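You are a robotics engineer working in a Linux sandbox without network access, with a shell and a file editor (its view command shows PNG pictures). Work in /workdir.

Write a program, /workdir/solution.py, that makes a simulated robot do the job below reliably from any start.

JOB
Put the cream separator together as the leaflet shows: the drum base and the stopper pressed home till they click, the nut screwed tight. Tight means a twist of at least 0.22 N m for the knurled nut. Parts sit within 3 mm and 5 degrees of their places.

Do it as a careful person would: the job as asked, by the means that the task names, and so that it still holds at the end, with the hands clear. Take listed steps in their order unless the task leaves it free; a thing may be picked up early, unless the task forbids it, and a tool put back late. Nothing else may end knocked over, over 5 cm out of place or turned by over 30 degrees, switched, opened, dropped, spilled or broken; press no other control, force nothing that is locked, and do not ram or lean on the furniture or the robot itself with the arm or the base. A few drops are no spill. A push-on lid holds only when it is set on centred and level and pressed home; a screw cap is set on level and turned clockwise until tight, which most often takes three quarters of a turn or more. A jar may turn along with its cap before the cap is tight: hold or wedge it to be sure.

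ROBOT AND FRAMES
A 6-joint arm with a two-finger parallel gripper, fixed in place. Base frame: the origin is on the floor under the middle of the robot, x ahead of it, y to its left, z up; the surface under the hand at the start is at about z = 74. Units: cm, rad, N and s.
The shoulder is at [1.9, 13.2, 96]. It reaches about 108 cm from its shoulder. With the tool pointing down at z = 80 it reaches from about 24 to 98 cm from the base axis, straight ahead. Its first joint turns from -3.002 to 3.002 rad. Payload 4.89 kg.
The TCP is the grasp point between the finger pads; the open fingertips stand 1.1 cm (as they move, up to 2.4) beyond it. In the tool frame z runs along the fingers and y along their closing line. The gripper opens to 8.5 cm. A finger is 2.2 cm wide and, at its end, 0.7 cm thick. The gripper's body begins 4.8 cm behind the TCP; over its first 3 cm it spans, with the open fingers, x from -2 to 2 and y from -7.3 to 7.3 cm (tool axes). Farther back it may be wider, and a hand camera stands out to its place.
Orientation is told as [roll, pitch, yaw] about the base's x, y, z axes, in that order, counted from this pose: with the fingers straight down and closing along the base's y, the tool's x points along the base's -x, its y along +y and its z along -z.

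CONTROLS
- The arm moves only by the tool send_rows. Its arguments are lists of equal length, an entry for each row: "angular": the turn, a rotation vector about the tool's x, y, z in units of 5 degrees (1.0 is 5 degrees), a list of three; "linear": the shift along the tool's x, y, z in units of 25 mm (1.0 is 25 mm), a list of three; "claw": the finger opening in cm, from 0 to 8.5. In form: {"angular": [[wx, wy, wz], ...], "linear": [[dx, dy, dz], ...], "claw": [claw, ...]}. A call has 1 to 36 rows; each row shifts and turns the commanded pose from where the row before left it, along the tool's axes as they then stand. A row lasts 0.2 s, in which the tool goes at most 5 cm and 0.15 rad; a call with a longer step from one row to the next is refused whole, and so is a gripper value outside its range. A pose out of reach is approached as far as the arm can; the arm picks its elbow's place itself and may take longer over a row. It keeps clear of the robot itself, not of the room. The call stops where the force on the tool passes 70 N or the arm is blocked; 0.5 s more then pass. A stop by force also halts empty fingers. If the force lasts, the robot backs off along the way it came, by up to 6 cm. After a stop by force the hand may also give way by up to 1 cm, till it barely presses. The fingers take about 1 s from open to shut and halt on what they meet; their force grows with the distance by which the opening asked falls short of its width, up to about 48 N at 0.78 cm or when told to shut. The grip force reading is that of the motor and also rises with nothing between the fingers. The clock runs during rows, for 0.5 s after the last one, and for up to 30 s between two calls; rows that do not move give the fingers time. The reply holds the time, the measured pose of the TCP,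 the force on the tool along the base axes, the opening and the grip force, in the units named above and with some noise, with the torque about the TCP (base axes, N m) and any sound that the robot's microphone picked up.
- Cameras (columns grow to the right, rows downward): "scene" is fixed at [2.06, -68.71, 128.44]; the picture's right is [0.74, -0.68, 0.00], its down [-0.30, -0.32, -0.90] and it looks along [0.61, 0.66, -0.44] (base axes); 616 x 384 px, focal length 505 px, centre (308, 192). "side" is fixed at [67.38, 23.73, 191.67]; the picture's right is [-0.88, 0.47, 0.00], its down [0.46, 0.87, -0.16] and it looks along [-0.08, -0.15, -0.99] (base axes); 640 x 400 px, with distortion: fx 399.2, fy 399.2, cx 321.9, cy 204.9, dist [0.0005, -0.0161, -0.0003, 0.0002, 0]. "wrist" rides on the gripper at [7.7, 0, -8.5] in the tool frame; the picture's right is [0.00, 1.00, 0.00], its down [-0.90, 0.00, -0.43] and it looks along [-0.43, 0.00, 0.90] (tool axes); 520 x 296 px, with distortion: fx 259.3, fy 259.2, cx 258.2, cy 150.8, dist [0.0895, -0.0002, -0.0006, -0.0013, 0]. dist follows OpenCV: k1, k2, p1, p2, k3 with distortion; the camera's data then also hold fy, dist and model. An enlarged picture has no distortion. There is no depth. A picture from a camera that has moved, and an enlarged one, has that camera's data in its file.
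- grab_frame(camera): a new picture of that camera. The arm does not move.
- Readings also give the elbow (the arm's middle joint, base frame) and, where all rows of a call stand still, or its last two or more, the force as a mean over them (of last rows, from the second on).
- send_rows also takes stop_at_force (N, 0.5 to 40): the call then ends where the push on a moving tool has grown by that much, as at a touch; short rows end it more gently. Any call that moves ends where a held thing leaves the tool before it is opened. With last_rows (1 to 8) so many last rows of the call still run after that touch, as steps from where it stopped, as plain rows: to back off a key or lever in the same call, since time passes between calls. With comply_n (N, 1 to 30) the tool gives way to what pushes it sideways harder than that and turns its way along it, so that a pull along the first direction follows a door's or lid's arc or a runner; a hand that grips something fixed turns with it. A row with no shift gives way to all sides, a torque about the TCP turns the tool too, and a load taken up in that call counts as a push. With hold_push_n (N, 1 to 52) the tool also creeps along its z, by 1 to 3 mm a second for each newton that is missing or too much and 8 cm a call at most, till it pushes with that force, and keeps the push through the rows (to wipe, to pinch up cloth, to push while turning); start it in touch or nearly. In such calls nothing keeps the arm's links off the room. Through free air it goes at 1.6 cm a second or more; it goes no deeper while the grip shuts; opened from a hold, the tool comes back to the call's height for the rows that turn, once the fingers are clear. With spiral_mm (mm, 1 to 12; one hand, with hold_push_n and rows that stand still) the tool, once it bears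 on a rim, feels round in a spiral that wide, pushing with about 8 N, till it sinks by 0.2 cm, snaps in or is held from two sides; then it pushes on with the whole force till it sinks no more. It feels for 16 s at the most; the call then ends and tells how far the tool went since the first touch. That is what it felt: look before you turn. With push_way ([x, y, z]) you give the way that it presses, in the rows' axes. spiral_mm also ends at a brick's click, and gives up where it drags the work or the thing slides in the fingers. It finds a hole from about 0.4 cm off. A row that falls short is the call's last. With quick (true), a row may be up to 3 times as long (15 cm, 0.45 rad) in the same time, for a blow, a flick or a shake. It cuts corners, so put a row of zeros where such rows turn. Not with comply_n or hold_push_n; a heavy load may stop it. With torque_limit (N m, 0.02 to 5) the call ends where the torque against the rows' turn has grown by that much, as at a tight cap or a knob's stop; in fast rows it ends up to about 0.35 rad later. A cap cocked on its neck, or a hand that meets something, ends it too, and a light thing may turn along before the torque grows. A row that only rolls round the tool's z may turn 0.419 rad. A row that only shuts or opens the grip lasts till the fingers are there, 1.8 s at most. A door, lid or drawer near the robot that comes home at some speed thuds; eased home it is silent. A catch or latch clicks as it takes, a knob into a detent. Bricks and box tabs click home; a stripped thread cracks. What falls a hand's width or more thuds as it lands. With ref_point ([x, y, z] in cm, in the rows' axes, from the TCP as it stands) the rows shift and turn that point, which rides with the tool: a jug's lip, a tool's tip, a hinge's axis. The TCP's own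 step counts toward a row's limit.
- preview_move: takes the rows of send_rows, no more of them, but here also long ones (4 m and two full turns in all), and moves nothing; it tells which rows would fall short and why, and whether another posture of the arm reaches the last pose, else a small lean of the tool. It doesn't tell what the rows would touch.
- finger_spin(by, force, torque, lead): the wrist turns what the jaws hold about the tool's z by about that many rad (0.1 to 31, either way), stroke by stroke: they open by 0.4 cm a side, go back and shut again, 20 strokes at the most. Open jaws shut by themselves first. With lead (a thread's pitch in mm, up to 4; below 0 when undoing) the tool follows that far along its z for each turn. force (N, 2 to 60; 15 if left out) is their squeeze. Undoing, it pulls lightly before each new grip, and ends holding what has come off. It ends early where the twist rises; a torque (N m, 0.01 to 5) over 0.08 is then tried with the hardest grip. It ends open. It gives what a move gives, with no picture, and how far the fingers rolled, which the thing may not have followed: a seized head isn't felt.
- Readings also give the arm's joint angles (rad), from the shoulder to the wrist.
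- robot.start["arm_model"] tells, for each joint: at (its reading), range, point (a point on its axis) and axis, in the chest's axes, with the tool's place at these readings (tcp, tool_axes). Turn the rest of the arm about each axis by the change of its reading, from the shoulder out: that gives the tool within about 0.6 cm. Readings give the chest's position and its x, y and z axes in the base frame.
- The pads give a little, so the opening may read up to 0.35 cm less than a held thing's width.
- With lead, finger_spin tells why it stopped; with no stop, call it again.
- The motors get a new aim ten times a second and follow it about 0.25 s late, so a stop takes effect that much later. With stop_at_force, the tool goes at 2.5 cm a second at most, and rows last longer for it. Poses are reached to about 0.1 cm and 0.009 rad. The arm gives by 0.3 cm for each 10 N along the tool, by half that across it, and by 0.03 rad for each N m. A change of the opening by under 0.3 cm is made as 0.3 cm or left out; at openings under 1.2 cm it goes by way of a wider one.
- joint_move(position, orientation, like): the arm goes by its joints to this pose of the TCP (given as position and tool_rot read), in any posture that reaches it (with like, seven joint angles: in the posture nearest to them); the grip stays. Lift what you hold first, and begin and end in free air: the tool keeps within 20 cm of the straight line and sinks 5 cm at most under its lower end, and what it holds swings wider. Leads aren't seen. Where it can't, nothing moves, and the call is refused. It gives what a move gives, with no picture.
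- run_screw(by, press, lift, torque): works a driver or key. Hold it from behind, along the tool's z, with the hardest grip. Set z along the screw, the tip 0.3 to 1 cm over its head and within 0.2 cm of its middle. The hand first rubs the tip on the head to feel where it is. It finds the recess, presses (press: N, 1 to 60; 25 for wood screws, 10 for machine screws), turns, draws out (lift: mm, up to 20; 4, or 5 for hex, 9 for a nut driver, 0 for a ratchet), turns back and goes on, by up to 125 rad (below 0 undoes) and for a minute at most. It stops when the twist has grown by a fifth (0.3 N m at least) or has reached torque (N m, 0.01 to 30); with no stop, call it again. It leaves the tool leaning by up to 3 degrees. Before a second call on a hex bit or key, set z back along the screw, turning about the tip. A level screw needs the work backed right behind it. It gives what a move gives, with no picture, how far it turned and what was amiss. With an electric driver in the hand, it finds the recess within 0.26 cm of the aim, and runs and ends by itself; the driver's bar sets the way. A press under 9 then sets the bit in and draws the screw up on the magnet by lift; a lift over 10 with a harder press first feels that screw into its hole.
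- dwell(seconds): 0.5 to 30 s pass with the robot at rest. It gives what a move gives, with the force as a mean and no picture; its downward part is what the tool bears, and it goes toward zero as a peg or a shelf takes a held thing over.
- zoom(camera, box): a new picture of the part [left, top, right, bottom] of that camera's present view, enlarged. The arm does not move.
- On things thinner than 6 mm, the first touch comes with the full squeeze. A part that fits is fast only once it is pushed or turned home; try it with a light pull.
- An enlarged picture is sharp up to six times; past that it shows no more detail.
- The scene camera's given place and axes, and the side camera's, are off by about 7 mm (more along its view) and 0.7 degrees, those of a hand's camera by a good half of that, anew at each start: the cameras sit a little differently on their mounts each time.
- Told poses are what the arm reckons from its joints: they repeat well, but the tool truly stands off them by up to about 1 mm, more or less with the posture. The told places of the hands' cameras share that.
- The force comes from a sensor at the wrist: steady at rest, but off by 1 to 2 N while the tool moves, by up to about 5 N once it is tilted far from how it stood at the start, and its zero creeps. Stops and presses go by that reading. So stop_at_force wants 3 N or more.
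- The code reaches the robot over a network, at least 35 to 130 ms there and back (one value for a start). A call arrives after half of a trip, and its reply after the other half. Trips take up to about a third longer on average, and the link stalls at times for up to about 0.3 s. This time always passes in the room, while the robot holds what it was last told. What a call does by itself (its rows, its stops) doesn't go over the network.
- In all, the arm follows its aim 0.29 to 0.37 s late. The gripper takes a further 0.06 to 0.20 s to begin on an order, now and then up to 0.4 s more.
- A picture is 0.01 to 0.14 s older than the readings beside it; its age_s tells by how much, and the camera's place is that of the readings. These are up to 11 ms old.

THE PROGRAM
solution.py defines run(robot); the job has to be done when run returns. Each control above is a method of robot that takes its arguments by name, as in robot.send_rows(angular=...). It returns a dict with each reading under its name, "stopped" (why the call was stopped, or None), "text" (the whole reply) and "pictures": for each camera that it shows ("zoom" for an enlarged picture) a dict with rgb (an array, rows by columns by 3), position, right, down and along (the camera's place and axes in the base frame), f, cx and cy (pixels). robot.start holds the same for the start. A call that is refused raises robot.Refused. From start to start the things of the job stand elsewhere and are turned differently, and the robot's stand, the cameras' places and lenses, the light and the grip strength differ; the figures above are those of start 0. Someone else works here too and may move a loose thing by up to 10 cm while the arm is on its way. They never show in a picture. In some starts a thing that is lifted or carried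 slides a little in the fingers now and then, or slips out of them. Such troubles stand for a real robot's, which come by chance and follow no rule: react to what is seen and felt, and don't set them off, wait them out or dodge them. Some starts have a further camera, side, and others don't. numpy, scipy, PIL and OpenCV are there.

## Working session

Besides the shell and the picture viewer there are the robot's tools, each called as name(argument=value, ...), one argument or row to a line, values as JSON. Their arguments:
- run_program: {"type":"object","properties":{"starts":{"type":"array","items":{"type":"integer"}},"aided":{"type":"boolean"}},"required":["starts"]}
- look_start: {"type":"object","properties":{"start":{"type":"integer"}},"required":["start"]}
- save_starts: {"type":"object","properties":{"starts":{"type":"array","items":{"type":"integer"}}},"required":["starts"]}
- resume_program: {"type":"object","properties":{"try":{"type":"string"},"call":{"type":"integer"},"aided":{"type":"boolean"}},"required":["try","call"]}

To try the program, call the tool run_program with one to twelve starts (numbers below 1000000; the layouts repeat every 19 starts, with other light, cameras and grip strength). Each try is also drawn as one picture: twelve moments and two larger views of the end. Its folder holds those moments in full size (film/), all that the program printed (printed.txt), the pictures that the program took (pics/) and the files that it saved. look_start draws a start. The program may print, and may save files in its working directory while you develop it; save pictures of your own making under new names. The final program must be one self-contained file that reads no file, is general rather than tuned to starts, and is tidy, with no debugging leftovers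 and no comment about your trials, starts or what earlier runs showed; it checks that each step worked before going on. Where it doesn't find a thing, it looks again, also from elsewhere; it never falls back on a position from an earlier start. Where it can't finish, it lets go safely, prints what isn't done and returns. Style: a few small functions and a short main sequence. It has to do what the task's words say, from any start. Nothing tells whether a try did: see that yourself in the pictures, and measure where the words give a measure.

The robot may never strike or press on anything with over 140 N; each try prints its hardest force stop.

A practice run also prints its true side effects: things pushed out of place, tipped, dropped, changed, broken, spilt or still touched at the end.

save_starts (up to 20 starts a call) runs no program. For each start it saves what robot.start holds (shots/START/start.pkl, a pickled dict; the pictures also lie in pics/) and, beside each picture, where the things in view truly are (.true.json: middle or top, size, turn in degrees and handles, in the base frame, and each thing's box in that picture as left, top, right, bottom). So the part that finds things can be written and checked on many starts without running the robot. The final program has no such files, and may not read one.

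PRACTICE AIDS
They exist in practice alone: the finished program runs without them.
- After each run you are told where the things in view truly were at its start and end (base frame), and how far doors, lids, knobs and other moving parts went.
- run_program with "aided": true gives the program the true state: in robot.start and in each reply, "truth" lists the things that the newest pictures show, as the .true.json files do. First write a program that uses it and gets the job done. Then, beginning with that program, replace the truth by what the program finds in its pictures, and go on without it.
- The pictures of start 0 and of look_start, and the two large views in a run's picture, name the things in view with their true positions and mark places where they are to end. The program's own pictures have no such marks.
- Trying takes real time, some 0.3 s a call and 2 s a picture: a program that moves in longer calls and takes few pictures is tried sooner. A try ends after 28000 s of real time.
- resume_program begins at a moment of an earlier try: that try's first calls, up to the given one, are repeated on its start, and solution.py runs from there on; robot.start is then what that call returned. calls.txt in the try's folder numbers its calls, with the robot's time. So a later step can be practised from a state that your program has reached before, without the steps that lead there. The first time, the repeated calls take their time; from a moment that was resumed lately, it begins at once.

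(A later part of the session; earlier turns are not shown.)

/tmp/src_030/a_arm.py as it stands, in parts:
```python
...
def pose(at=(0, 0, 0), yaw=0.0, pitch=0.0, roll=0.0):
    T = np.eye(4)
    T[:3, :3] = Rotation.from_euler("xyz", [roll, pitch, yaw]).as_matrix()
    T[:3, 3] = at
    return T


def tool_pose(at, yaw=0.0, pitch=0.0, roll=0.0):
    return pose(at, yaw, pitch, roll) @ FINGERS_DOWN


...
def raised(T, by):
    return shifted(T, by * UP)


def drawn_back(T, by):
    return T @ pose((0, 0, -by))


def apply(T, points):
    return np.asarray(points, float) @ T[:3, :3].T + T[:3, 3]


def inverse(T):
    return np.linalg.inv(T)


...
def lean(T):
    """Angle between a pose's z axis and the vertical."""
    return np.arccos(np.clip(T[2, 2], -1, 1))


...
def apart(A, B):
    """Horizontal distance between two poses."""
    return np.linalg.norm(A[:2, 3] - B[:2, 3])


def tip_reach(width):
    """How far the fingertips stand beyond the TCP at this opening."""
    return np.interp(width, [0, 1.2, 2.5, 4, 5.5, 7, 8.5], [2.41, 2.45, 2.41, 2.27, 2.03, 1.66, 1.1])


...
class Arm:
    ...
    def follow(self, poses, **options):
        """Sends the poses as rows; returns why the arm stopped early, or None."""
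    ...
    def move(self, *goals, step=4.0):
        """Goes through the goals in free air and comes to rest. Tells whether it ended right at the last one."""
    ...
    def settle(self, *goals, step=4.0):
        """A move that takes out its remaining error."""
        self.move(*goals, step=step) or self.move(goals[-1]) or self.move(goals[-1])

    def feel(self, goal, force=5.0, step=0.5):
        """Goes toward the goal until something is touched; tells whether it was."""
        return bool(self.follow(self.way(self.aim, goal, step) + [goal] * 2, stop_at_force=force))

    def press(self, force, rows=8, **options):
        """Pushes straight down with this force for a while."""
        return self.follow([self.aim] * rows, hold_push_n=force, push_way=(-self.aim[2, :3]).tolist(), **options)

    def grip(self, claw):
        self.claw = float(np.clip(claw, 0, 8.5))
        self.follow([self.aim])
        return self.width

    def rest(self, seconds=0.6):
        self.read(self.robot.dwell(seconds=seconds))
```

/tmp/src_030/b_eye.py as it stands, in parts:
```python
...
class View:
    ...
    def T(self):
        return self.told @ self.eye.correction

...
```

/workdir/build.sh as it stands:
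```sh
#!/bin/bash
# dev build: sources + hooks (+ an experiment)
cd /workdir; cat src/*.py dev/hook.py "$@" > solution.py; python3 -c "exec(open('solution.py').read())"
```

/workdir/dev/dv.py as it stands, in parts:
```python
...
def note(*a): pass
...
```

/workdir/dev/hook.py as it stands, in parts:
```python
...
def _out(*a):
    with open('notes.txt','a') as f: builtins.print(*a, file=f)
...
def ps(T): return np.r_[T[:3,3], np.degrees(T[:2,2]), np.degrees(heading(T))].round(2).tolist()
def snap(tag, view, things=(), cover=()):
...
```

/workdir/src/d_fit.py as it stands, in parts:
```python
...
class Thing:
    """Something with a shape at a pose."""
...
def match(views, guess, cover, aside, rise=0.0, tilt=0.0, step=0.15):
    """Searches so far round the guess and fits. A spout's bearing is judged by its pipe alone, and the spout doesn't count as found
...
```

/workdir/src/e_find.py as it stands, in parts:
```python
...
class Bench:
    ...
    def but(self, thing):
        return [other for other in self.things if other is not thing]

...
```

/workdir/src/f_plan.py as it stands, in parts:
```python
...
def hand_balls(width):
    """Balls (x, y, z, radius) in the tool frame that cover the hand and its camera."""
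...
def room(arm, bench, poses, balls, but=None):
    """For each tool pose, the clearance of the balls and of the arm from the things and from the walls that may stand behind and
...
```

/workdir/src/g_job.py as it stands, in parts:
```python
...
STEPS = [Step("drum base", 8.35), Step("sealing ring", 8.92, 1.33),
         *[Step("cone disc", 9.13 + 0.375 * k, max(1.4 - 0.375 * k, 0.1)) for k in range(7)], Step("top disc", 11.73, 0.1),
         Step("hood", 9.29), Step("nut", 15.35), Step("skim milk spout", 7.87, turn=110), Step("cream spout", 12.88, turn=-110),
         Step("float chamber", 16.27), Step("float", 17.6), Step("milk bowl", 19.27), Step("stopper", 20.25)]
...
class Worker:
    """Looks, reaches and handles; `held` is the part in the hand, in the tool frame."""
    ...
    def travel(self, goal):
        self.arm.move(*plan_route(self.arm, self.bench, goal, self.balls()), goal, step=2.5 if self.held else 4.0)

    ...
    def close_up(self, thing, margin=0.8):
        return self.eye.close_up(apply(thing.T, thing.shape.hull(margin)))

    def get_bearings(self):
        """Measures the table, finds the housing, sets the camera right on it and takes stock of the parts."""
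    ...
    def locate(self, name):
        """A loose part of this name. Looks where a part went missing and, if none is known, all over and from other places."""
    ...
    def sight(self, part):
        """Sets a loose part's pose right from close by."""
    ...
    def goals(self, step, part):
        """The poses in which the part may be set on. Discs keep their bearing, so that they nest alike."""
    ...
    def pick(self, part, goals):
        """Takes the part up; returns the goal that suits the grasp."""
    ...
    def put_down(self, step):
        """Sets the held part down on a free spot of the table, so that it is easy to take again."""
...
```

run_program(
  starts=[45,47],
  aided=true,
)

```text
start 45: the program ran to its end; ended at 427 s after 202 calls; force stops 0; side effects: none; picture: runs/034_start45/film.png
truly, at the start (base frame, cm): sealing ring middle [65.2, 28.6, 75.9], turned -90.0 degrees; cone disc middle [45.3, 38.7, 77.1], turned -91.0 degrees; cone disc middle [45.2, 30.2, 77.1], turned -91.0 degrees; cone disc middle [45.0, 21.7, 77.1], turned -91.0 degrees; cone disc middle [44.9, 13.2, 77.1], turned -91.0 degrees; cone disc middle [53.8, 38.6, 77.1], turned -91.0 degrees; cone disc middle [53.7, 30.1, 77.1], turned -91.0 degrees; cone disc middle [53.5, 21.6, 77.1], turned -91.0 degrees; top disc middle [53.4, 13.1, 77.5], turned -91.0 degrees; drum hood middle [72.3, 19.1, 77.0], turned -99.0 degrees; skim milk spout middle [51.6, -22.4, 76.9], turned 108.0 degrees; cream spout middle [51.9, -49.8, 76.1], turned 111.0 degrees; float chamber middle [46.2, -1.7, 75.9], turned 19.0 degrees; yellow float middle [82.0, -11.1, 74.8], turned -110.0 degrees; milk bowl middle [73.8, -32.6, 77.5], turned 32.0 degrees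; drum base middle [68.4, 8.7, 77.9], turned -85.0 degrees
truly, at the end (base frame, cm): sealing ring middle [65.2, 28.6, 75.9], turned -90.0 degrees; cone disc middle [45.3, 38.7, 77.1], turned -91.0 degrees; cone disc middle [45.2, 30.2, 77.1], turned -91.0 degrees; cone disc middle [45.0, 21.7, 77.1], turned -91.0 degrees; cone disc middle [89.2, -21.9, 75.0], turned -2.0 degrees; cone disc middle [53.8, 38.6, 77.1], turned -91.0 degrees; cone disc middle [53.7, 30.1, 77.1], turned -91.0 degrees; cone disc middle [53.5, 21.6, 77.1], turned -91.0 degrees; top disc middle [53.4, 13.1, 77.5], turned -91.0 degrees; drum hood middle [72.3, 19.1, 77.0], turned -99.0 degrees; skim milk spout middle [51.6, -22.4, 76.9], turned 108.0 degrees; cream spout middle [51.9, -49.8, 76.1], turned 111.0 degrees; float chamber middle [46.2, -1.7, 75.9], turned 19.0 degrees; yellow float middle [82.0, -11.1, 74.8], turned -110.0 degrees; milk bowl middle [73.8, -32.6, 77.5], turned 32.0 degrees; drum base middle [68.4, 8.7, 77.9], turned -85.0 degrees

start 47: the program ran to its end; ended at 396 s after 197 calls; force stops 1, the hardest at 70 N; side effects: none; picture: runs/034_start47/film.png
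truly, at the start (base frame, cm): sealing ring middle [66.8, 35.8, 75.9], turned -100.0 degrees; cone disc middle [45.2, 40.2, 77.1], turned -93.0 degrees; cone disc middle [44.8, 31.7, 77.1], turned -93.0 degrees; cone disc middle [44.4, 23.2, 77.1], turned -93.0 degrees; cone disc middle [44.0, 14.7, 77.1], turned -93.0 degrees; cone disc middle [53.7, 39.8, 77.1], turned -93.0 degrees; cone disc middle [53.3, 31.3, 77.1], turned -93.0 degrees; cone disc middle [52.8, 22.8, 77.1], turned -93.0 degrees; top disc middle [52.4, 14.3, 77.5], turned -93.0 degrees; drum hood middle [69.8, 23.5, 77.0], turned -27.0 degrees; skim milk spout middle [55.2, -19.0, 76.9], turned 40.0 degrees; cream spout middle [44.4, -42.0, 76.1], turned 126.0 degrees; float chamber middle [79.2, -20.6, 75.9], turned 66.0 degrees; yellow float middle [70.8, -7.9, 74.8], turned 173.0 degrees; milk bowl middle [67.0, -42.6, 77.5], turned -33.0 degrees; drum base middle [65.7, 11.6, 77.9], turned -55.0 degrees
truly, at the end (base frame, cm): sealing ring middle [66.8, 35.8, 75.9], turned -100.0 degrees; cone disc middle [45.2, 40.2, 77.1], turned -93.0 degrees; cone disc middle [44.8, 31.7, 77.1], turned -93.0 degrees; cone disc middle [44.4, 23.2, 77.1], turned -93.0 degrees; cone disc middle [93.4, -11.4, 75.0], turned 72.0 degrees; cone disc middle [53.7, 39.8, 77.1], turned -93.0 degrees; cone disc middle [53.3, 31.3, 77.1], turned -93.0 degrees; cone disc middle [52.8, 22.8, 77.1], turned -93.0 degrees; top disc middle [52.4, 14.3, 77.5], turned -93.0 degrees; drum hood middle [69.8, 23.5, 77.0], turned -27.0 degrees; skim milk spout middle [55.2, -19.0, 76.9], turned 40.0 degrees; cream spout middle [44.4, -42.0, 76.1], turned 126.0 degrees; float chamber middle [79.2, -20.6, 75.9], turned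 66.0 degrees; yellow float middle [70.8, -7.9, 74.8], turned 173.0 degrees; milk bowl middle [67.0, -42.6, 77.5], turned -33.0 degrees; drum base middle [65.7, 11.6, 77.9], turned -55.0 degrees
```

```bash
cd /workdir; for s in 45 47; do grep -v '^#\|calibrate' runs/034_start$s/notes.txt | cut -c1-170; done
```

```text
corr [-0.5194, -0.1681, -1.0613, 0.0042, 0.0056, -0.0005] housing [58.93, -5.0, 74.06, -0.0, 0.0, -0.02] loose 18 edges [-21.0, -86.0, 48.0, 70.0] t 108.9
== rim touch 5.6 touch z -0.00 F 0.6 shut z -0.01 F 3.1 w 5.64 g 1 lifted w 5.61 g 0 
      disc z 0.10 lean 0.6 share 0.84
== rim touch 5.4 touch z -0.02 F 0.6 shut z -0.02 F 3.5 w 5.52 g 3 lifted w 5.52 g 3 
      disc z 1.05 lean 1.1 share 0.95
== rim pressed 5.55 touch z 0.00 F 7.0 shut z -0.02 F 0.4 w 5.52 g 2 lifted w 5.52 g 2 
      disc z 1.25 lean 1.2 share 0.98
== rim corner 5.55 touch z 0.01 F -0.2 shut z -0.00 F 2.2 w 5.61 g 0 lifted w 5.61 g 0 
      disc z 0.09 lean 0.4 share 0.92
== rim corner full 0 touch z -0.01 F 2.0 shut z 0.00 F 7.9 w 5.49 g 35 lifted w 0.00 g 29 
      disc z 0.79 lean 9.8 share 0.58
== collar touch 2.65 touch z 1.44 F 1.0 shut z 1.89 F -0.1 w 2.60 g 0 lifted w 2.60 g 0 
      disc z 0.11 lean 0.5 share 0.92
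== collar touch 2.45 touch z 1.40 F 0.0 shut z 1.93 F 9.5 w 2.48 g 0 lifted w 2.39 g 0 e commanded pose is now the measured one
      disc z 0.07 lean 0.7 share 0.91
== collar deep 2.6 touch z 1.21 F 3.5 shut z 1.60 F 12.0 w 2.88 g 19 lifted w 3.56 g 1 e commanded pose is now the measured one
      disc z 0.09 lean 0.7 share 0.85
== collar deep full 0 touch z 1.16 F 5.0 shut z 1.97 F 20.8 w 0.00 g 18 lifted w 0.00 g 0 e commanded pose is now the measured one
      disc z 0.05 lean 1.5 share 0.92
== flank 4.15 touch z 0.55 F 3.6 shut z 0.80 F 5.8 w 4.19 g 3 lifted w 4.09 g 0 
      disc z 0.08 lean 0.6 share 0.88
== collar corner 2.6 touch z 1.41 F 0.1 shut z 1.95 F 1.2 w 2.64 g 0 lifted w 2.64 g 0 
      disc z 0.09 lean 0.3 share 0.95
corr [-0.2585, -0.3156, 0.9926, -0.0014, 0.0014, -0.0032] housing [59.02, -0.0, 73.97, -0.0, -0.0, 0.03] loose 18 edges [-22.0, -87.0, 48.0, 70.0] t 107.0
== rim touch 5.6 touch z -0.05 F 1.2 shut z -0.06 F 3.7 w 5.60 g 0 lifted w 5.60 g 0 
      disc z 0.01 lean 0.8 share 0.89
== rim touch 5.4 touch z -0.06 F 1.2 shut z -0.08 F 4.3 w 5.53 g 4 lifted w 5.40 g 0 
      disc z -0.01 lean 0.6 share 0.86
== rim pressed 5.55 touch z -0.07 F 7.7 shut z -0.07 F 11.2 w 5.49 g 2 lifted w 5.43 g 0 
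      disc z -0.02 lean 0.5 share 0.88
== rim corner 5.55 touch z -0.06 F 1.2 shut z -0.07 F 0.8 w 5.60 g 0 lifted w 5.60 g 0 
      disc z -0.02 lean 0.4 share 0.90
== rim corner full 0 touch z -0.06 F 2.6 shut z 1.68 F 10.5 w 0.00 g 38 lifted w 0.00 g 39 e commanded pose is now the measured one
      disc z 0.22 lean 9.7 share 0.52
== collar touch 2.65 touch z 1.37 F 1.5 shut z 1.92 F 10.2 w 2.31 g 2 lifted w 2.68 g 0 e commanded pose is now the measured one
      disc z -0.01 lean 0.3 share 0.84
== collar touch 2.45 touch z 1.36 F 0.8 shut z 1.87 F 10.0 w 2.44 g 1 lifted w 2.41 g 0 e commanded pose is now the measured one
      disc z -0.02 lean 0.5 share 0.86
== collar deep 2.6 touch z 1.18 F 3.6 shut z 1.62 F 12.9 w 2.79 g 17 lifted w 2.56 g 0 e commanded pose is now the measured one
      disc z -0.00 lean 0.4 share 0.85
== collar deep full 0 touch z 1.12 F 5.5 shut z 1.95 F 2.6 w 0.00 g 39 lifted w 0.00 g 39 e commanded pose is now the measured one
      disc z -0.12 lean 0.9 share 0.76
== flank 4.15 touch z 0.53 F 2.1 shut z 0.87 F 4.3 w 3.96 g 5 lifted w 4.12 g 0 e commanded pose is now the measured one
      disc z -0.02 lean 0.6 share 0.87
== collar corner 2.6 touch z 1.39 F 0.4 shut z 1.90 F 2.9 w 2.64 g 0 lifted w 2.64 g 0 
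      disc z -0.02 lean 0.4 share 0.90
```

```bash
cd /workdir; cat > dev/e13.py <<'EOF'


# ---- experiment: ways to take a cone disc that lies flat
VARIANTS = [('level8', 8, True, 5.45), ('level8', 8, True, 5.3), ('hard20', 20, False, 5.35), ('level15', 15, True, 5.4), ('level8', 8, True, 5.0)] * 4
def run(robot):
    w = Worker(robot); arm, b = w.arm, w.bench
    w.get_bearings(); note('bench', w)
    step = STEPS[2]; rng = np.random.default_rng(1)
    part = w.locate(step.name); w.pick(part, w.goals(step, part)); w.put_down(step)
    b.loose += [Thing(step.name, pose((*w.last_seen, b.table)))]; part = b.loose[-1]
    opening = 6.1
    for name, force, level, claw in VARIANTS:
        try:
            def at(z, yaw): return tool_pose((*part.T[:2, 3], b.table + z), yaw) @ pose((0, 0, -tip_reach(opening)))
            yaw = max(rng.uniform(-1, 1, 8), key=lambda y: min(room(arm, b, [at(0, y), at(6, y)], hand_balls(opening), part)[0].min(), 1))
            arm.claw = opening
            arm.move(raised(at(0, yaw), 6)) if apart(arm.T, part.T) < 2 else w.travel(raised(at(0, yaw), 6)); w.sight(part)
            if lean(part.T) > 0.1: _out('disc is not flat', ps(part.T)); break
            arm.settle(at(1, yaw)); arm.rest(); t0 = inverse(arm.T)[:3, :3] @ arm.reply['wrist_torque']; arm.feel(at(-0.5, yaw), 3, 0.25)
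            arm.press(force, 8, **({'comply_n': 2} if level else {}))
            tip = lambda: apply(arm.T, (0, 0, tip_reach(arm.width)))[2] - b.table
            tq = lambda: (inverse(arm.T)[:3, :3] @ arm.reply['wrist_torque'] - t0)[0]
            a = (tip(), arm.force[2], tq(), arm.T[2, 1]); arm.grip(claw); arm.rest(); c = (tip(), arm.force[2], tq(), arm.width, arm.reply['grip_force'])
            low = arm.aim
            try: arm.move(raised(arm.aim, 1.2), step=0.5); arm.rest(10); gone = ''
            except Trouble as e: gone = 'left'
            seen, share = match([v := w.close_up(part, 1.5)], part, b.but(part), 0.6, 1.5, 0.0, 0.2)
            _out('==', name, claw, 'z %.2f F %.1f T %.2f roll %.3f' % a, '| z %.2f F %.1f T %.2f w %.2f g %.0f' % c, '| w %.2f g %.0f' % (arm.width, arm.reply['grip_force']), gone, 'disc z %.2f' % (seen.T[2, 3] - b.table))
            arm.feel(raised(low, 0.1), 3); arm.grip(6.8)
        except Trouble as e:
            _out('trouble', name, str(e)[:100]); w.held = None; arm.claw = 7; arm.rest(); arm.move(raised(arm.aim, 6))
EOF
./build.sh dev/e13.py
```

```text
(no output)
```

run_program(
  starts=[47,42],
  aided=true,
)

```text
start 47: the program ran to its end; ended at 539 s after 317 calls; force stops 1, the hardest at 70 N; side effects: none; picture: runs/035_start47/film.png
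truly, at the start (base frame, cm): sealing ring middle [66.8, 35.8, 75.9], turned -100.0 degrees; cone disc middle [45.2, 40.2, 77.1], turned -93.0 degrees; cone disc middle [44.8, 31.7, 77.1], turned -93.0 degrees; cone disc middle [44.4, 23.2, 77.1], turned -93.0 degrees; cone disc middle [44.0, 14.7, 77.1], turned -93.0 degrees; cone disc middle [53.7, 39.8, 77.1], turned -93.0 degrees; cone disc middle [53.3, 31.3, 77.1], turned -93.0 degrees; cone disc middle [52.8, 22.8, 77.1], turned -93.0 degrees; top disc middle [52.4, 14.3, 77.5], turned -93.0 degrees; drum hood middle [69.8, 23.5, 77.0], turned -27.0 degrees; skim milk spout middle [55.2, -19.0, 76.9], turned 40.0 degrees; cream spout middle [44.4, -42.0, 76.1], turned 126.0 degrees; float chamber middle [79.2, -20.6, 75.9], turned 66.0 degrees; yellow float middle [70.8, -7.9, 74.8], turned 173.0 degrees; milk bowl middle [67.0, -42.6, 77.5], turned -33.0 degrees; drum base middle [65.7, 11.6, 77.9], turned -55.0 degrees
truly, at the end (base frame, cm): sealing ring middle [66.8, 35.8, 75.9], turned -100.0 degrees; cone disc middle [45.2, 40.2, 77.1], turned -93.0 degrees; cone disc middle [44.8, 31.7, 77.1], turned -93.0 degrees; cone disc middle [44.4, 23.2, 77.1], turned -93.0 degrees; cone disc middle [92.2, -12.7, 75.0], turned 115.0 degrees; cone disc middle [53.7, 39.8, 77.1], turned -93.0 degrees; cone disc middle [53.3, 31.3, 77.1], turned -93.0 degrees; cone disc middle [52.8, 22.8, 77.1], turned -93.0 degrees; top disc middle [52.4, 14.3, 77.5], turned -93.0 degrees; drum hood middle [69.8, 23.5, 77.0], turned -27.0 degrees; skim milk spout middle [55.2, -19.0, 76.9], turned 40.0 degrees; cream spout middle [44.4, -42.0, 76.1], turned 126.0 degrees; float chamber middle [79.2, -20.6, 75.9], turned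 66.0 degrees; yellow float middle [70.8, -7.9, 74.8], turned 173.0 degrees; milk bowl middle [67.0, -42.6, 77.5], turned -33.0 degrees; drum base middle [65.7, 11.6, 77.9], turned -55.0 degrees

start 42: the program ran to its end; ended at 530 s after 311 calls; force stops 0; side effects: none; picture: runs/035_start42/film.png
truly, at the start (base frame, cm): sealing ring middle [75.2, 29.2, 75.9], turned -108.0 degrees; cone disc middle [54.4, 33.2, 77.1], turned -88.0 degrees; cone disc middle [54.6, 24.7, 77.1], turned -88.0 degrees; cone disc middle [54.8, 16.2, 77.1], turned -88.0 degrees; cone disc middle [55.1, 7.7, 77.1], turned -88.0 degrees; cone disc middle [62.8, 33.4, 77.1], turned -88.0 degrees; cone disc middle [63.1, 24.9, 77.1], turned -88.0 degrees; cone disc middle [63.3, 16.4, 77.1], turned -88.0 degrees; top disc middle [63.6, 7.9, 77.5], turned -88.0 degrees; drum hood middle [85.4, 12.6, 77.0], turned -94.0 degrees; skim milk spout middle [58.7, -9.7, 76.9], turned 58.0 degrees; cream spout middle [56.3, -43.7, 76.1], turned -29.0 degrees; float chamber middle [79.5, -25.1, 75.9], turned -59.0 degrees; yellow float middle [82.9, -7.5, 74.8], turned -116.0 degrees; milk bowl middle [79.8, -49.9, 77.5], turned 121.0 degrees; drum base middle [80.2, 1.7, 77.9], turned -97.0 degrees
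truly, at the end (base frame, cm): sealing ring middle [75.2, 29.2, 75.9], turned -108.0 degrees; cone disc middle [54.4, 33.2, 77.1], turned -88.0 degrees; cone disc middle [54.6, 24.7, 77.1], turned -88.0 degrees; cone disc middle [54.8, 16.2, 77.1], turned -88.0 degrees; cone disc middle [64.9, -27.3, 75.0], turned 77.0 degrees; cone disc middle [62.8, 33.4, 77.1], turned -88.0 degrees; cone disc middle [63.1, 24.9, 77.1], turned -88.0 degrees; cone disc middle [63.3, 16.4, 77.1], turned -88.0 degrees; top disc middle [63.6, 7.9, 77.5], turned -88.0 degrees; drum hood middle [85.4, 12.6, 77.0], turned -94.0 degrees; skim milk spout middle [58.7, -9.7, 76.9], turned 58.0 degrees; cream spout middle [56.3, -43.7, 76.1], turned -29.0 degrees; float chamber middle [79.5, -25.1, 75.9], turned -59.0 degrees; yellow float middle [82.9, -7.5, 74.8], turned -116.0 degrees; milk bowl middle [79.8, -49.9, 77.5], turned 121.0 degrees; drum base middle [80.2, 1.7, 77.9], turned -97.0 degrees
```

```bash
cd /workdir; for s in 47 42; do grep -v '^#\|calibrate' runs/035_start$s/notes.txt | cut -c1-170; done
```

```text
corr [-0.255, -0.3183, 0.9883, -0.0014, 0.0014, -0.0032] housing [59.02, 0.0, 73.98, 0.0, -0.0, 0.04] loose 18 edges [-22.0, -87.0, 48.0, 70.0] t 106.8
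== level8 5.45 z -0.04 F 7.0 T 0.00 roll 0.000 | z -0.06 F 10.5 T 0.12 w 5.84 g 6 | w 5.43 g 0 left disc z 0.01
== level8 5.3 z -0.06 F 7.1 T -0.08 roll 0.000 | z 0.07 F 12.3 T -0.13 w 5.32 g 10 | w 5.36 g 0 left disc z 0.01
== hard20 5.35 z -0.04 F 18.4 T 0.19 roll 0.000 | z -0.04 F 22.4 T 0.40 w 5.68 g 17 | w 5.28 g 2  disc z -0.00
== level15 5.4 z -0.07 F 13.3 T 0.16 roll 0.000 | z -0.04 F 16.2 T 0.43 w 5.68 g 19 | w 5.24 g 2  disc z 0.00
== level8 5.0 z -0.07 F 7.7 T -0.02 roll 0.000 | z 0.12 F 13.5 T 0.12 w 5.20 g 17 | w 5.08 g 0 left disc z -0.02
== level8 5.45 z -0.06 F 7.1 T -0.04 roll 0.002 | z -0.06 F 9.5 T -0.08 w 5.49 g 1 | w 5.43 g 0 left disc z 0.01
== level8 5.3 z -0.08 F 7.0 T 0.03 roll -0.002 | z -0.05 F 9.7 T 0.08 w 5.68 g 20 | w 5.16 g 0 left disc z 0.01
== hard20 5.35 z -0.05 F 17.3 T -0.27 roll 0.000 | z -0.05 F 22.2 T -0.45 w 5.68 g 18 | w 5.60 g 14 left disc z 0.09
== level15 5.4 z -0.08 F 13.6 T -0.04 roll 0.002 | z -0.06 F 17.9 T -0.17 w 5.60 g 16 | w 5.20 g 2  disc z 0.00
== level8 5.0 z -0.05 F 7.0 T -0.06 roll 0.000 | z 0.12 F 15.4 T -0.08 w 5.16 g 17 | w 5.08 g 0 left disc z -0.01
== level8 5.45 z -0.06 F 7.0 T -0.06 roll 0.000 | z -0.06 F 12.3 T -0.08 w 5.43 g 11 | w 5.49 g 0 left disc z 0.01
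== level8 5.3 z -0.07 F 7.0 T 0.01 roll 0.000 | z 0.09 F 11.2 T -0.25 w 5.24 g 40 | w 5.40 g 4 left disc z -0.01
== hard20 5.35 z -0.09 F 17.3 T 0.11 roll -0.000 | z -0.07 F 20.0 T 0.05 w 5.76 g 7 | w 6.04 g 1 left disc z -0.00
== level15 5.4 z -0.08 F 13.4 T -0.03 roll 0.002 | z -0.02 F 17.1 T -0.12 w 5.60 g 17 | w 5.20 g 2  disc z 0.01
== level8 5.0 z -0.07 F 6.8 T -0.12 roll -0.002 | z 0.27 F 17.4 T 0.01 w 5.04 g 13 | w 5.08 g 0 left disc z -0.07
== level8 5.45 z -0.06 F 7.1 T -0.15 roll 0.000 | z -0.06 F 10.3 T -0.12 w 5.43 g 13 | w 5.43 g 0 left disc z 0.01
== level8 5.3 z -0.07 F 7.0 T -0.04 roll -0.002 | z -0.04 F 10.9 T -0.17 w 5.43 g 46 | w 5.36 g 0 left disc z 0.01
== hard20 5.35 z -0.05 F 17.1 T -0.20 roll -0.000 | z -0.07 F 19.9 T -0.03 w 5.43 g 7 | w 5.43 g 3 left disc z -0.00
== level15 5.4 z -0.07 F 12.7 T -0.04 roll 0.003 | z -0.06 F 16.3 T -0.02 w 5.64 g 18 | w 5.53 g 0 left disc z 0.01
== level8 5.0 z -0.06 F 7.0 T 0.11 roll -0.002 | z 0.44 F 20.6 T 0.14 w 4.88 g 10 | w 5.04 g 0 left disc z 0.03
corr [-0.1124, -0.0391, -0.8726, 0.004, -0.0096, 0.0033] housing [68.98, -10.02, 74.01, 0.0, -0.0, -0.04] loose 18 edges [-23.0, -88.0, 48.0, 70.0] t 107.7
== level8 5.45 z -0.02 F 7.0 T -0.00 roll 0.000 | z -0.01 F 13.3 T -0.03 w 5.44 g 9 | w 5.57 g 0 left disc z 0.02
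== level8 5.3 z -0.00 F 7.2 T 0.01 roll 0.002 | z -0.02 F 11.5 T -0.06 w 5.50 g 17 | w 5.18 g 0 left disc z 0.05
== hard20 5.35 z -0.03 F 17.9 T -0.03 roll -0.000 | z 0.00 F 21.0 T 0.02 w 5.63 g 18 | w 5.31 g 0 left disc z 0.01
== level15 5.4 z -0.04 F 13.5 T -0.03 roll 0.000 | z -0.01 F 15.2 T -0.21 w 5.70 g 17 | w 5.41 g 0 left disc z 0.02
== level8 5.0 z -0.04 F 7.0 T -0.01 roll 0.000 | z 0.22 F 18.0 T -0.15 w 5.25 g 18 | w 5.12 g 0 left disc z 0.04
== level8 5.45 z -0.01 F 7.5 T -0.15 roll 0.000 | z -0.02 F 11.1 T -0.15 w 5.47 g 3 | w 5.41 g 0  disc z 0.02
== level8 5.3 z -0.03 F 7.2 T 0.00 roll 0.000 | z 0.01 F 11.8 T 0.16 w 5.70 g 19 | w 5.15 g 0 left disc z 0.02
== hard20 5.35 z 0.00 F 17.9 T -0.06 roll 0.000 | z 0.01 F 23.0 T -0.03 w 5.73 g 16 | w 5.31 g 2  disc z 0.05
== level15 5.4 z -0.01 F 13.0 T 0.05 roll 0.002 | z -0.01 F 17.4 T 0.28 w 5.73 g 19 | w 5.50 g 0 left disc z -0.01
== level8 5.0 z -0.00 F 7.6 T -0.15 roll 0.000 | z 0.01 F 11.4 T -0.17 w 5.70 g 28 | w 4.96 g 0 left disc z 0.04
== level8 5.45 z -0.03 F 7.4 T -0.13 roll 0.000 | z -0.02 F 12.9 T -0.06 w 5.44 g 4 | w 5.31 g 0 left disc z 0.04
== level8 5.3 z -0.02 F 7.5 T -0.05 roll -0.000 | z -0.01 F 14.6 T 0.04 w 5.44 g 30 | w 5.31 g 0 left disc z -0.01
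== hard20 5.35 z -0.04 F 17.7 T 0.07 roll 0.000 | z -0.02 F 22.4 T 0.26 w 5.50 g 17 | w 5.95 g 1 left disc z 0.01
== level15 5.4 z -0.03 F 13.3 T 0.18 roll 0.000 | z -0.02 F 17.9 T 0.30 w 5.63 g 18 | w 5.47 g 0 left disc z 0.02
== level8 5.0 z -0.02 F 7.4 T 0.06 roll 0.000 | z 0.02 F 11.9 T -0.00 w 5.70 g 28 | w 5.06 g 2 left disc z 0.05
== level8 5.45 z -0.04 F 7.1 T -0.08 roll 0.000 | z 0.01 F 12.1 T -0.36 w 5.70 g 18 | w 5.50 g 0 left disc z 0.03
== level8 5.3 z -0.03 F 7.4 T 0.11 roll 0.000 | z 0.03 F 11.2 T -0.15 w 5.70 g 21 | w 5.15 g 0 left disc z 0.03
== hard20 5.35 z -0.01 F 17.7 T -0.17 roll -0.002 | z -0.01 F 22.7 T -0.09 w 5.70 g 18 | w 5.44 g 0 left disc z 0.04
== level15 5.4 z -0.03 F 13.7 T 0.12 roll 0.000 | z -0.01 F 0.8 T 0.04 w 5.44 g 2 | w 5.44 g 3  disc z 1.19
== level8 5.0 z -0.03 F 6.9 T -0.01 roll 0.000 | z 0.17 F 15.2 T 0.05 w 5.38 g 18 | w 4.99 g 0 left disc z 0.02
```

```bash
cd /workdir; cat > dev/e13.py <<'EOF'


# ---- experiment: ways to take a cone disc that lies flat
VARIANTS = [('rim', 0.06, 5.4), ('hole', 0.15, 0.6), ('rim', 0.11, 5.4), ('hole', 0.15, 1.0), ('rim', 0.09, 5.2), ('hole', 0.3, 0.9), ('rim', 0.09, 5.45)] * 3
def run(robot):
    w = Worker(robot); arm, b = w.arm, w.bench
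    w.get_bearings(); note('bench', w)
    step = STEPS[2]; rng = np.random.default_rng(1)
    part = w.locate(step.name); w.pick(part, w.goals(step, part)); w.put_down(step)
    b.loose += [Thing(step.name, pose((*w.last_seen, b.table)))]; part = b.loose[-1]
    for name, gap, claw in VARIANTS:
        try:
            hole = name == 'hole'; opening = 0 if hole else 5.9
            def at(z, yaw): return tool_pose((*part.T[:2, 3], b.table + z), yaw, np.radians(42) * hole) @ pose((1.1 * hole, 0, -tip_reach(opening)))
            yaw = max(rng.uniform(-2, 2, 16), key=lambda y: min(room(arm, b, [at(1.3 * hole, y), at(6, y)], hand_balls(opening), part)[0].min(), 1) - 0.1 * abs(y))
            arm.claw = 3 if hole else opening
            w.travel(drawn_back(at(1.3 * hole, yaw), 6)); w.sight(part)
            if lean(part.T) > 0.1: _out('disc is not flat', ps(part.T)); break
            arm.claw = opening
            arm.settle(at(3 if hole else 1, yaw)); arm.rest(); f0 = arm.force[2]; arm.feel(at(0.8 if hole else -0.5, yaw), 3, 0.25); arm.rest()
            tip = lambda: apply(arm.T, (-1.1 * hole, 0, tip_reach(arm.width)))[2] - b.table
            a = (tip(), arm.force[2] - f0); touch = arm.T
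            if hole: arm.move(raised(arm.aim, gap))
            else:
                for k in range(3):
                    arm.follow([raised(arm.aim, gap - (arm.T - touch)[2, 3])] * 3)
                    if abs(gap - (arm.T - touch)[2, 3]) < 0.015: break
            a += (tip(),)
            arm.grip(claw); arm.rest(); c = (tip(), arm.force[2] - f0, arm.width, arm.reply['grip_force'])
            low = arm.aim
            try: arm.move(raised(arm.aim, 1.2), step=0.5); arm.rest(10); gone = ''
            except Trouble as e: gone = 'left'
            seen, share = match([v := w.close_up(part, 1.5)], part, b.but(part), 0.6, 1.5, 0.15, 0.2); snap(name, v, [seen])
            _out('==', name, gap, claw, 'z %.2f F %.1f z %.2f' % a, '| z %.2f F %.1f w %.2f g %.0f' % c, '| w %.2f g %.0f' % (arm.width, arm.reply['grip_force']), gone, 'disc z %.2f lean %.0f' % (seen.T[2, 3] - b.table, np.degrees(lean(seen.T))))
            arm.feel(raised(low, 0.1), 3); arm.grip(0 if hole else 6.8); arm.move(raised(arm.aim, 3), step=1)
        except Trouble as e:
            _out('trouble', name, str(e)[:100]); w.held = None; arm.rest(); arm.move(raised(arm.aim, 6))
EOF
./build.sh dev/e13.py
```

```text
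(no output)
```

run_program(
  starts=[47,42],
  aided=true,
)

```text
start 47: the program ran to its end; ended at 766 s after 387 calls; force stops 0; side effects: none; picture: runs/036_start47/film.png
truly, at the start (base frame, cm): sealing ring middle [66.8, 35.8, 75.9], turned -100.0 degrees; cone disc middle [45.2, 40.2, 77.1], turned -93.0 degrees; cone disc middle [44.8, 31.7, 77.1], turned -93.0 degrees; cone disc middle [44.4, 23.2, 77.1], turned -93.0 degrees; cone disc middle [44.0, 14.7, 77.1], turned -93.0 degrees; cone disc middle [53.7, 39.8, 77.1], turned -93.0 degrees; cone disc middle [53.3, 31.3, 77.1], turned -93.0 degrees; cone disc middle [52.8, 22.8, 77.1], turned -93.0 degrees; top disc middle [52.4, 14.3, 77.5], turned -93.0 degrees; drum hood middle [69.8, 23.5, 77.0], turned -27.0 degrees; skim milk spout middle [55.2, -19.0, 76.9], turned 40.0 degrees; cream spout middle [44.4, -42.0, 76.1], turned 126.0 degrees; float chamber middle [79.2, -20.6, 75.9], turned 66.0 degrees; yellow float middle [70.8, -7.9, 74.8], turned 173.0 degrees; milk bowl middle [67.0, -42.6, 77.5], turned -33.0 degrees; drum base middle [65.7, 11.6, 77.9], turned -55.0 degrees
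truly, at the end (base frame, cm): sealing ring middle [66.8, 35.8, 75.9], turned -100.0 degrees; cone disc middle [45.2, 40.2, 77.1], turned -93.0 degrees; cone disc middle [44.8, 31.7, 77.1], turned -93.0 degrees; cone disc middle [44.4, 23.2, 77.1], turned -93.0 degrees; cone disc middle [76.5, -1.1, 75.0], turned 71.0 degrees; cone disc middle [53.7, 39.8, 77.1], turned -93.0 degrees; cone disc middle [53.3, 31.3, 77.1], turned -93.0 degrees; cone disc middle [52.8, 22.8, 77.1], turned -93.0 degrees; top disc middle [52.4, 14.3, 77.5], turned -93.0 degrees; drum hood middle [69.8, 23.5, 77.0], turned -27.0 degrees; skim milk spout middle [55.2, -19.0, 76.9], turned 40.0 degrees; cream spout middle [44.4, -42.0, 76.1], turned 126.0 degrees; float chamber middle [79.2, -20.6, 75.9], turned 66.0 degrees; yellow float middle [70.8, -7.9, 74.8], turned 173.0 degrees; milk bowl middle [67.0, -42.6, 77.5], turned -33.0 degrees; drum base middle [65.7, 11.6, 77.9], turned -55.0 degrees

start 42: the program ran to its end; ended at 809 s after 392 calls; force stops 0; side effects: none; picture: runs/036_start42/film.png
truly, at the start (base frame, cm): sealing ring middle [75.2, 29.2, 75.9], turned -108.0 degrees; cone disc middle [54.4, 33.2, 77.1], turned -88.0 degrees; cone disc middle [54.6, 24.7, 77.1], turned -88.0 degrees; cone disc middle [54.8, 16.2, 77.1], turned -88.0 degrees; cone disc middle [55.1, 7.7, 77.1], turned -88.0 degrees; cone disc middle [62.8, 33.4, 77.1], turned -88.0 degrees; cone disc middle [63.1, 24.9, 77.1], turned -88.0 degrees; cone disc middle [63.3, 16.4, 77.1], turned -88.0 degrees; top disc middle [63.6, 7.9, 77.5], turned -88.0 degrees; drum hood middle [85.4, 12.6, 77.0], turned -94.0 degrees; skim milk spout middle [58.7, -9.7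, 76.9], turned 58.0 degrees; cream spout middle [56.3, -43.7, 76.1], turned -29.0 degrees; float chamber middle [79.5, -25.1, 75.9], turned -59.0 degrees; yellow float middle [82.9, -7.5, 74.8], turned -116.0 degrees; milk bowl middle [79.8, -49.9, 77.5], turned 121.0 degrees; drum base middle [80.2, 1.7, 77.9], turned -97.0 degrees
truly, at the end (base frame, cm): sealing ring middle [75.2, 29.2, 75.9], turned -108.0 degrees; cone disc middle [54.4, 33.2, 77.1], turned -88.0 degrees; cone disc middle [54.6, 24.7, 77.1], turned -88.0 degrees; cone disc middle [54.8, 16.2, 77.1], turned -88.0 degrees; cone disc middle [60.7, -25.9, 75.0], turned -1.0 degrees; cone disc middle [62.8, 33.4, 77.1], turned -88.0 degrees; cone disc middle [63.1, 24.9, 77.1], turned -88.0 degrees; cone disc middle [63.3, 16.4, 77.1], turned -88.0 degrees; top disc middle [63.6, 7.9, 77.5], turned -88.0 degrees; drum hood middle [85.4, 12.6, 77.0], turned -94.0 degrees; skim milk spout middle [58.7, -9.7, 76.9], turned 58.0 degrees; cream spout middle [56.3, -43.7, 76.1], turned -29.0 degrees; float chamber middle [79.5, -25.1, 75.9], turned -59.0 degrees; yellow float middle [82.9, -7.5, 74.8], turned -116.0 degrees; milk bowl middle [79.8, -49.9, 77.5], turned 121.0 degrees; drum base middle [80.2, 1.7, 77.9], turned -97.0 degrees
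```

```bash
cd /workdir; for s in 47 42; do grep -v '^#\|calibrate\|^corr' runs/036_start$s/notes.txt | cut -c1-170; done
```

```text
== rim 0.06 5.4 z -0.04 F 0.6 z 0.06 | z 0.16 F 6.9 w 5.32 g 4 | w 5.49 g 0 left disc z 0.02 lean 0
== hole 0.15 0.6 z 1.25 F 0.4 z 1.35 | z 1.38 F 0.7 w 0.36 g 0 | w 0.36 g 0  disc z 0.56 lean 2
== rim 0.11 5.4 z -0.06 F 0.1 z 0.06 | z 0.17 F 4.3 w 5.28 g 4 | w 5.49 g 0 left disc z 0.03 lean 0
== hole 0.15 1.0 z 1.23 F 0.2 z 1.41 | z 1.38 F -0.1 w 1.00 g 0 | w 1.00 g 0  disc z 1.18 lean 0
== rim 0.09 5.2 z -0.03 F 0.1 z 0.06 | z 0.17 F 5.3 w 5.12 g 10 | w 5.16 g 0 left disc z 0.01 lean 1
== hole 0.3 0.9 z 1.22 F -0.2 z 1.53 | z 1.53 F -0.2 w 0.88 g 0 | w 0.88 g 0  disc z 1.07 lean 1
== rim 0.09 5.45 z -0.04 F 0.2 z -0.05 | z 0.19 F 5.5 w 5.36 g 2 | w 5.56 g 0 left disc z 0.03 lean 1
== rim 0.06 5.4 z -0.05 F -0.0 z 0.07 | z -0.05 F 0.3 w 5.49 g 0 | w 5.49 g 0  disc z 0.02 lean 1
== hole 0.15 0.6 z 1.22 F 0.4 z 1.33 | z 1.37 F 0.6 w 0.44 g 0 | w 0.48 g 0  disc z 1.12 lean 0
== rim 0.11 5.4 z -0.02 F 0.6 z 0.09 | z 0.08 F 0.0 w 5.49 g 0 | w 5.49 g 0  disc z 0.03 lean 0
== hole 0.15 1.0 z 1.21 F 0.5 z 1.32 | z 1.39 F 2.6 w 1.04 g 0 | w 1.04 g 0  disc z -1.49 lean 7
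== rim 0.09 5.2 z -0.04 F 0.5 z -0.05 | z 0.14 F 5.1 w 5.24 g 8 | w 5.01 g 0 left disc z 0.02 lean 1
== hole 0.3 0.9 z 1.25 F 0.3 z 1.53 | z 1.53 F -0.2 w 0.85 g 0 | w 0.85 g 0  disc z -1.53 lean 5
== rim 0.09 5.45 z -0.05 F 0.7 z 0.05 | z -0.03 F 0.6 w 5.53 g 0 | w 5.49 g 0  disc z 0.01 lean 0
== rim 0.06 5.4 z -0.04 F 0.5 z 0.03 | z -0.06 F 0.9 w 5.53 g 1 | w 5.49 g 0  disc z 0.01 lean 0
== hole 0.15 0.6 z 1.20 F 0.0 z 1.33 | z 1.33 F 0.1 w 0.48 g 0 | w 0.48 g 0  disc z 1.24 lean 1
== rim 0.11 5.4 z -0.05 F 0.4 z 0.05 | z 0.11 F 2.8 w 5.53 g 1 | w 5.43 g 0  disc z 0.01 lean 1
== hole 0.15 1.0 z 1.23 F 0.2 z 1.32 | z 1.36 F 1.6 w 1.04 g 0 | w 1.04 g 0  disc z -1.51 lean 8
== rim 0.09 5.2 z -0.04 F 0.8 z 0.05 | z 0.03 F 4.4 w 5.56 g 0 | w 5.20 g 0 left disc z 0.01 lean 1
== hole 0.3 0.9 z 1.22 F 0.4 z 1.53 | z 1.49 F 0.1 w 0.92 g 0 | w 0.92 g 0  disc z -1.49 lean 7
== rim 0.09 5.45 z -0.03 F 0.5 z 0.06 | z 0.18 F 6.5 w 5.36 g 6 | w 5.49 g 0 left disc z 0.01 lean 1
== rim 0.06 5.4 z -0.01 F 0.6 z 0.06 | z 0.09 F 2.5 w 5.47 g 2 | w 5.44 g 0  disc z 0.01 lean 1
== hole 0.15 0.6 z 1.25 F 0.6 z 1.39 | z 1.41 F 1.3 w 0.48 g 0 | w 0.48 g 0  disc z 1.19 lean 0
== rim 0.11 5.4 z -0.03 F 0.2 z 0.08 | z 0.15 F 4.5 w 5.25 g 3 | w 5.47 g 0 left disc z 0.02 lean 1
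== hole 0.15 1.0 z 1.26 F 0.1 z 1.39 | z 1.39 F 0.7 w 0.99 g 0 | w 0.99 g 0  disc z 1.16 lean 1
== rim 0.09 5.2 z -0.00 F 0.3 z 0.10 | z 0.21 F 7.6 w 5.12 g 8 | w 5.25 g 0  disc z 0.01 lean 1
== hole 0.3 0.9 z 1.24 F 0.4 z 1.55 | z 1.54 F 0.1 w 0.83 g 0 | w 0.83 g 0  disc z 1.23 lean 0
== rim 0.09 5.45 z -0.02 F 0.3 z 0.07 | z 0.08 F 3.0 w 5.57 g 1 | w 5.47 g 0 left disc z 0.02 lean 1
== rim 0.06 5.4 z -0.03 F 0.1 z 0.09 | z 0.23 F -0.4 w 5.50 g 0 | w 5.50 g 0  disc z 0.04 lean 1
== hole 0.15 0.6 z 1.27 F 0.3 z 1.42 | z 1.43 F 0.5 w 0.51 g 0 | w 0.51 g 0  disc z 1.54 lean 4
== rim 0.11 5.4 z -0.03 F 0.9 z 0.09 | z 0.20 F 4.0 w 5.25 g 2 | w 5.47 g 0 left disc z 0.04 lean 1
== hole 0.15 1.0 z 1.25 F 0.2 z 1.41 | z 1.41 F 0.1 w 0.99 g 0 | w 0.99 g 0  disc z 1.27 lean 0
== rim 0.09 5.2 z -0.00 F 0.4 z 0.09 | z 0.00 F 0.0 w 5.44 g 17 | w 5.44 g 16  disc z 1.22 lean 1
== hole 0.3 0.9 z 1.25 F 0.3 z 1.57 | z 1.55 F 0.2 w 0.90 g 0 | w 0.90 g 0  disc z 1.24 lean 0
== rim 0.09 5.45 z 0.00 F 0.2 z 0.10 | z 0.00 F -0.2 w 5.50 g 0 | w 5.50 g 0  disc z 0.03 lean 1
== rim 0.06 5.4 z -0.01 F 0.5 z 0.10 | z 0.10 F 2.7 w 5.44 g 1 | w 5.41 g 0  disc z 0.03 lean 1
== hole 0.15 0.6 z 1.22 F 0.2 z 1.39 | z 1.42 F 1.5 w 0.48 g 0 | w 0.48 g 0  disc z 1.21 lean 0
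== rim 0.11 5.4 z -0.02 F 0.4 z 0.07 | z 0.11 F 2.3 w 5.44 g 1 | w 5.41 g 0  disc z 0.02 lean 1
== hole 0.15 1.0 z 1.23 F 0.1 z 1.41 | z 1.41 F 0.7 w 0.99 g 0 | w 0.99 g 0  disc z 1.20 lean 0
== rim 0.09 5.2 z -0.04 F 0.0 z -0.03 | z 0.01 F 2.2 w 5.41 g 20 | w 5.41 g 19  disc z 1.10 lean 1
== hole 0.3 0.9 z 1.25 F 0.5 z 1.54 | z 1.52 F 0.0 w 0.99 g 0 | w 0.99 g 0  disc z 1.07 lean 10
== rim 0.09 5.45 z -0.00 F 0.2 z 0.09 | z 0.12 F 0.6 w 5.50 g 1 | w 5.47 g 0  disc z 0.04 lean 1
```

```bash
cd /workdir; grep -n -i "stop\|70" runs/035_start47/calls.txt | head -5 | cut -c1-200; head -3 runs/035_start47/calls.txt | cut -c1-200; grep -n "trouble\|Going" runs/03[45]_start47/notes.txt | cut -c1-200; grep -n -B6 -A6 "^#66" runs/033_start45/notes.txt | cut -c1-190
```

```text
70:70 172.5 s send_rows
128:128 270.2 s send_rows
129:129 270.2 s zoom
170:170 323.8 s send_rows
270:270 477.5 s send_rows
1 1.7 s send_rows
2 6.0 s send_rows
3 6.0 s zoom
60-   lowered 0.10 [t759 F[0.4, -0.6, -0.4] w5.67  ]
61-#61 inspect cone disc 0.93 d [0.05, -0.0, 0.07] rot [-0.1, 0.0, 0.0]
62-#62 sight cone disc 0.88 d [0.09, -0.03, 0.03] rot [-0.0, 0.0, 0.0]
63-#63 hold cone disc 0.94 d [-0.03, 0.08, 0.06] rot [0.2, 0.8, 0.0]
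64-#64 hold cone disc 0.90 d [-0.01, 0.01, -0.04] rot [-0.4, 0.1, -0.0]
65-   lowered -0.02 [t793 F[0.2, -0.5, -0.2] w5.67  ]
66:#66 inspect cone disc 0.90 d [0.04, 0.01, 0.07] rot [-0.1, -0.9, 0.0]
67:#66 study cone disc 0.00 d [0.0, 0.0, 0.0] rot [0.0, 0.0, -0.0]
68-   trouble [t1061 F[-0.6, -0.4, 0.3] w6.85  ]
69-Going over it again, as the cone disc is not to be seen.
70-   trouble [t1343 F[-0.7, 0.4, 0.2] w6.85  ]
71-Going over it again, as the cone disc is not to be seen.
72-   trouble [t1619 F[-1.0, -0.2, 0.3] w6.85  ]
73-Going over it again, as the cone disc is not to be seen.
```

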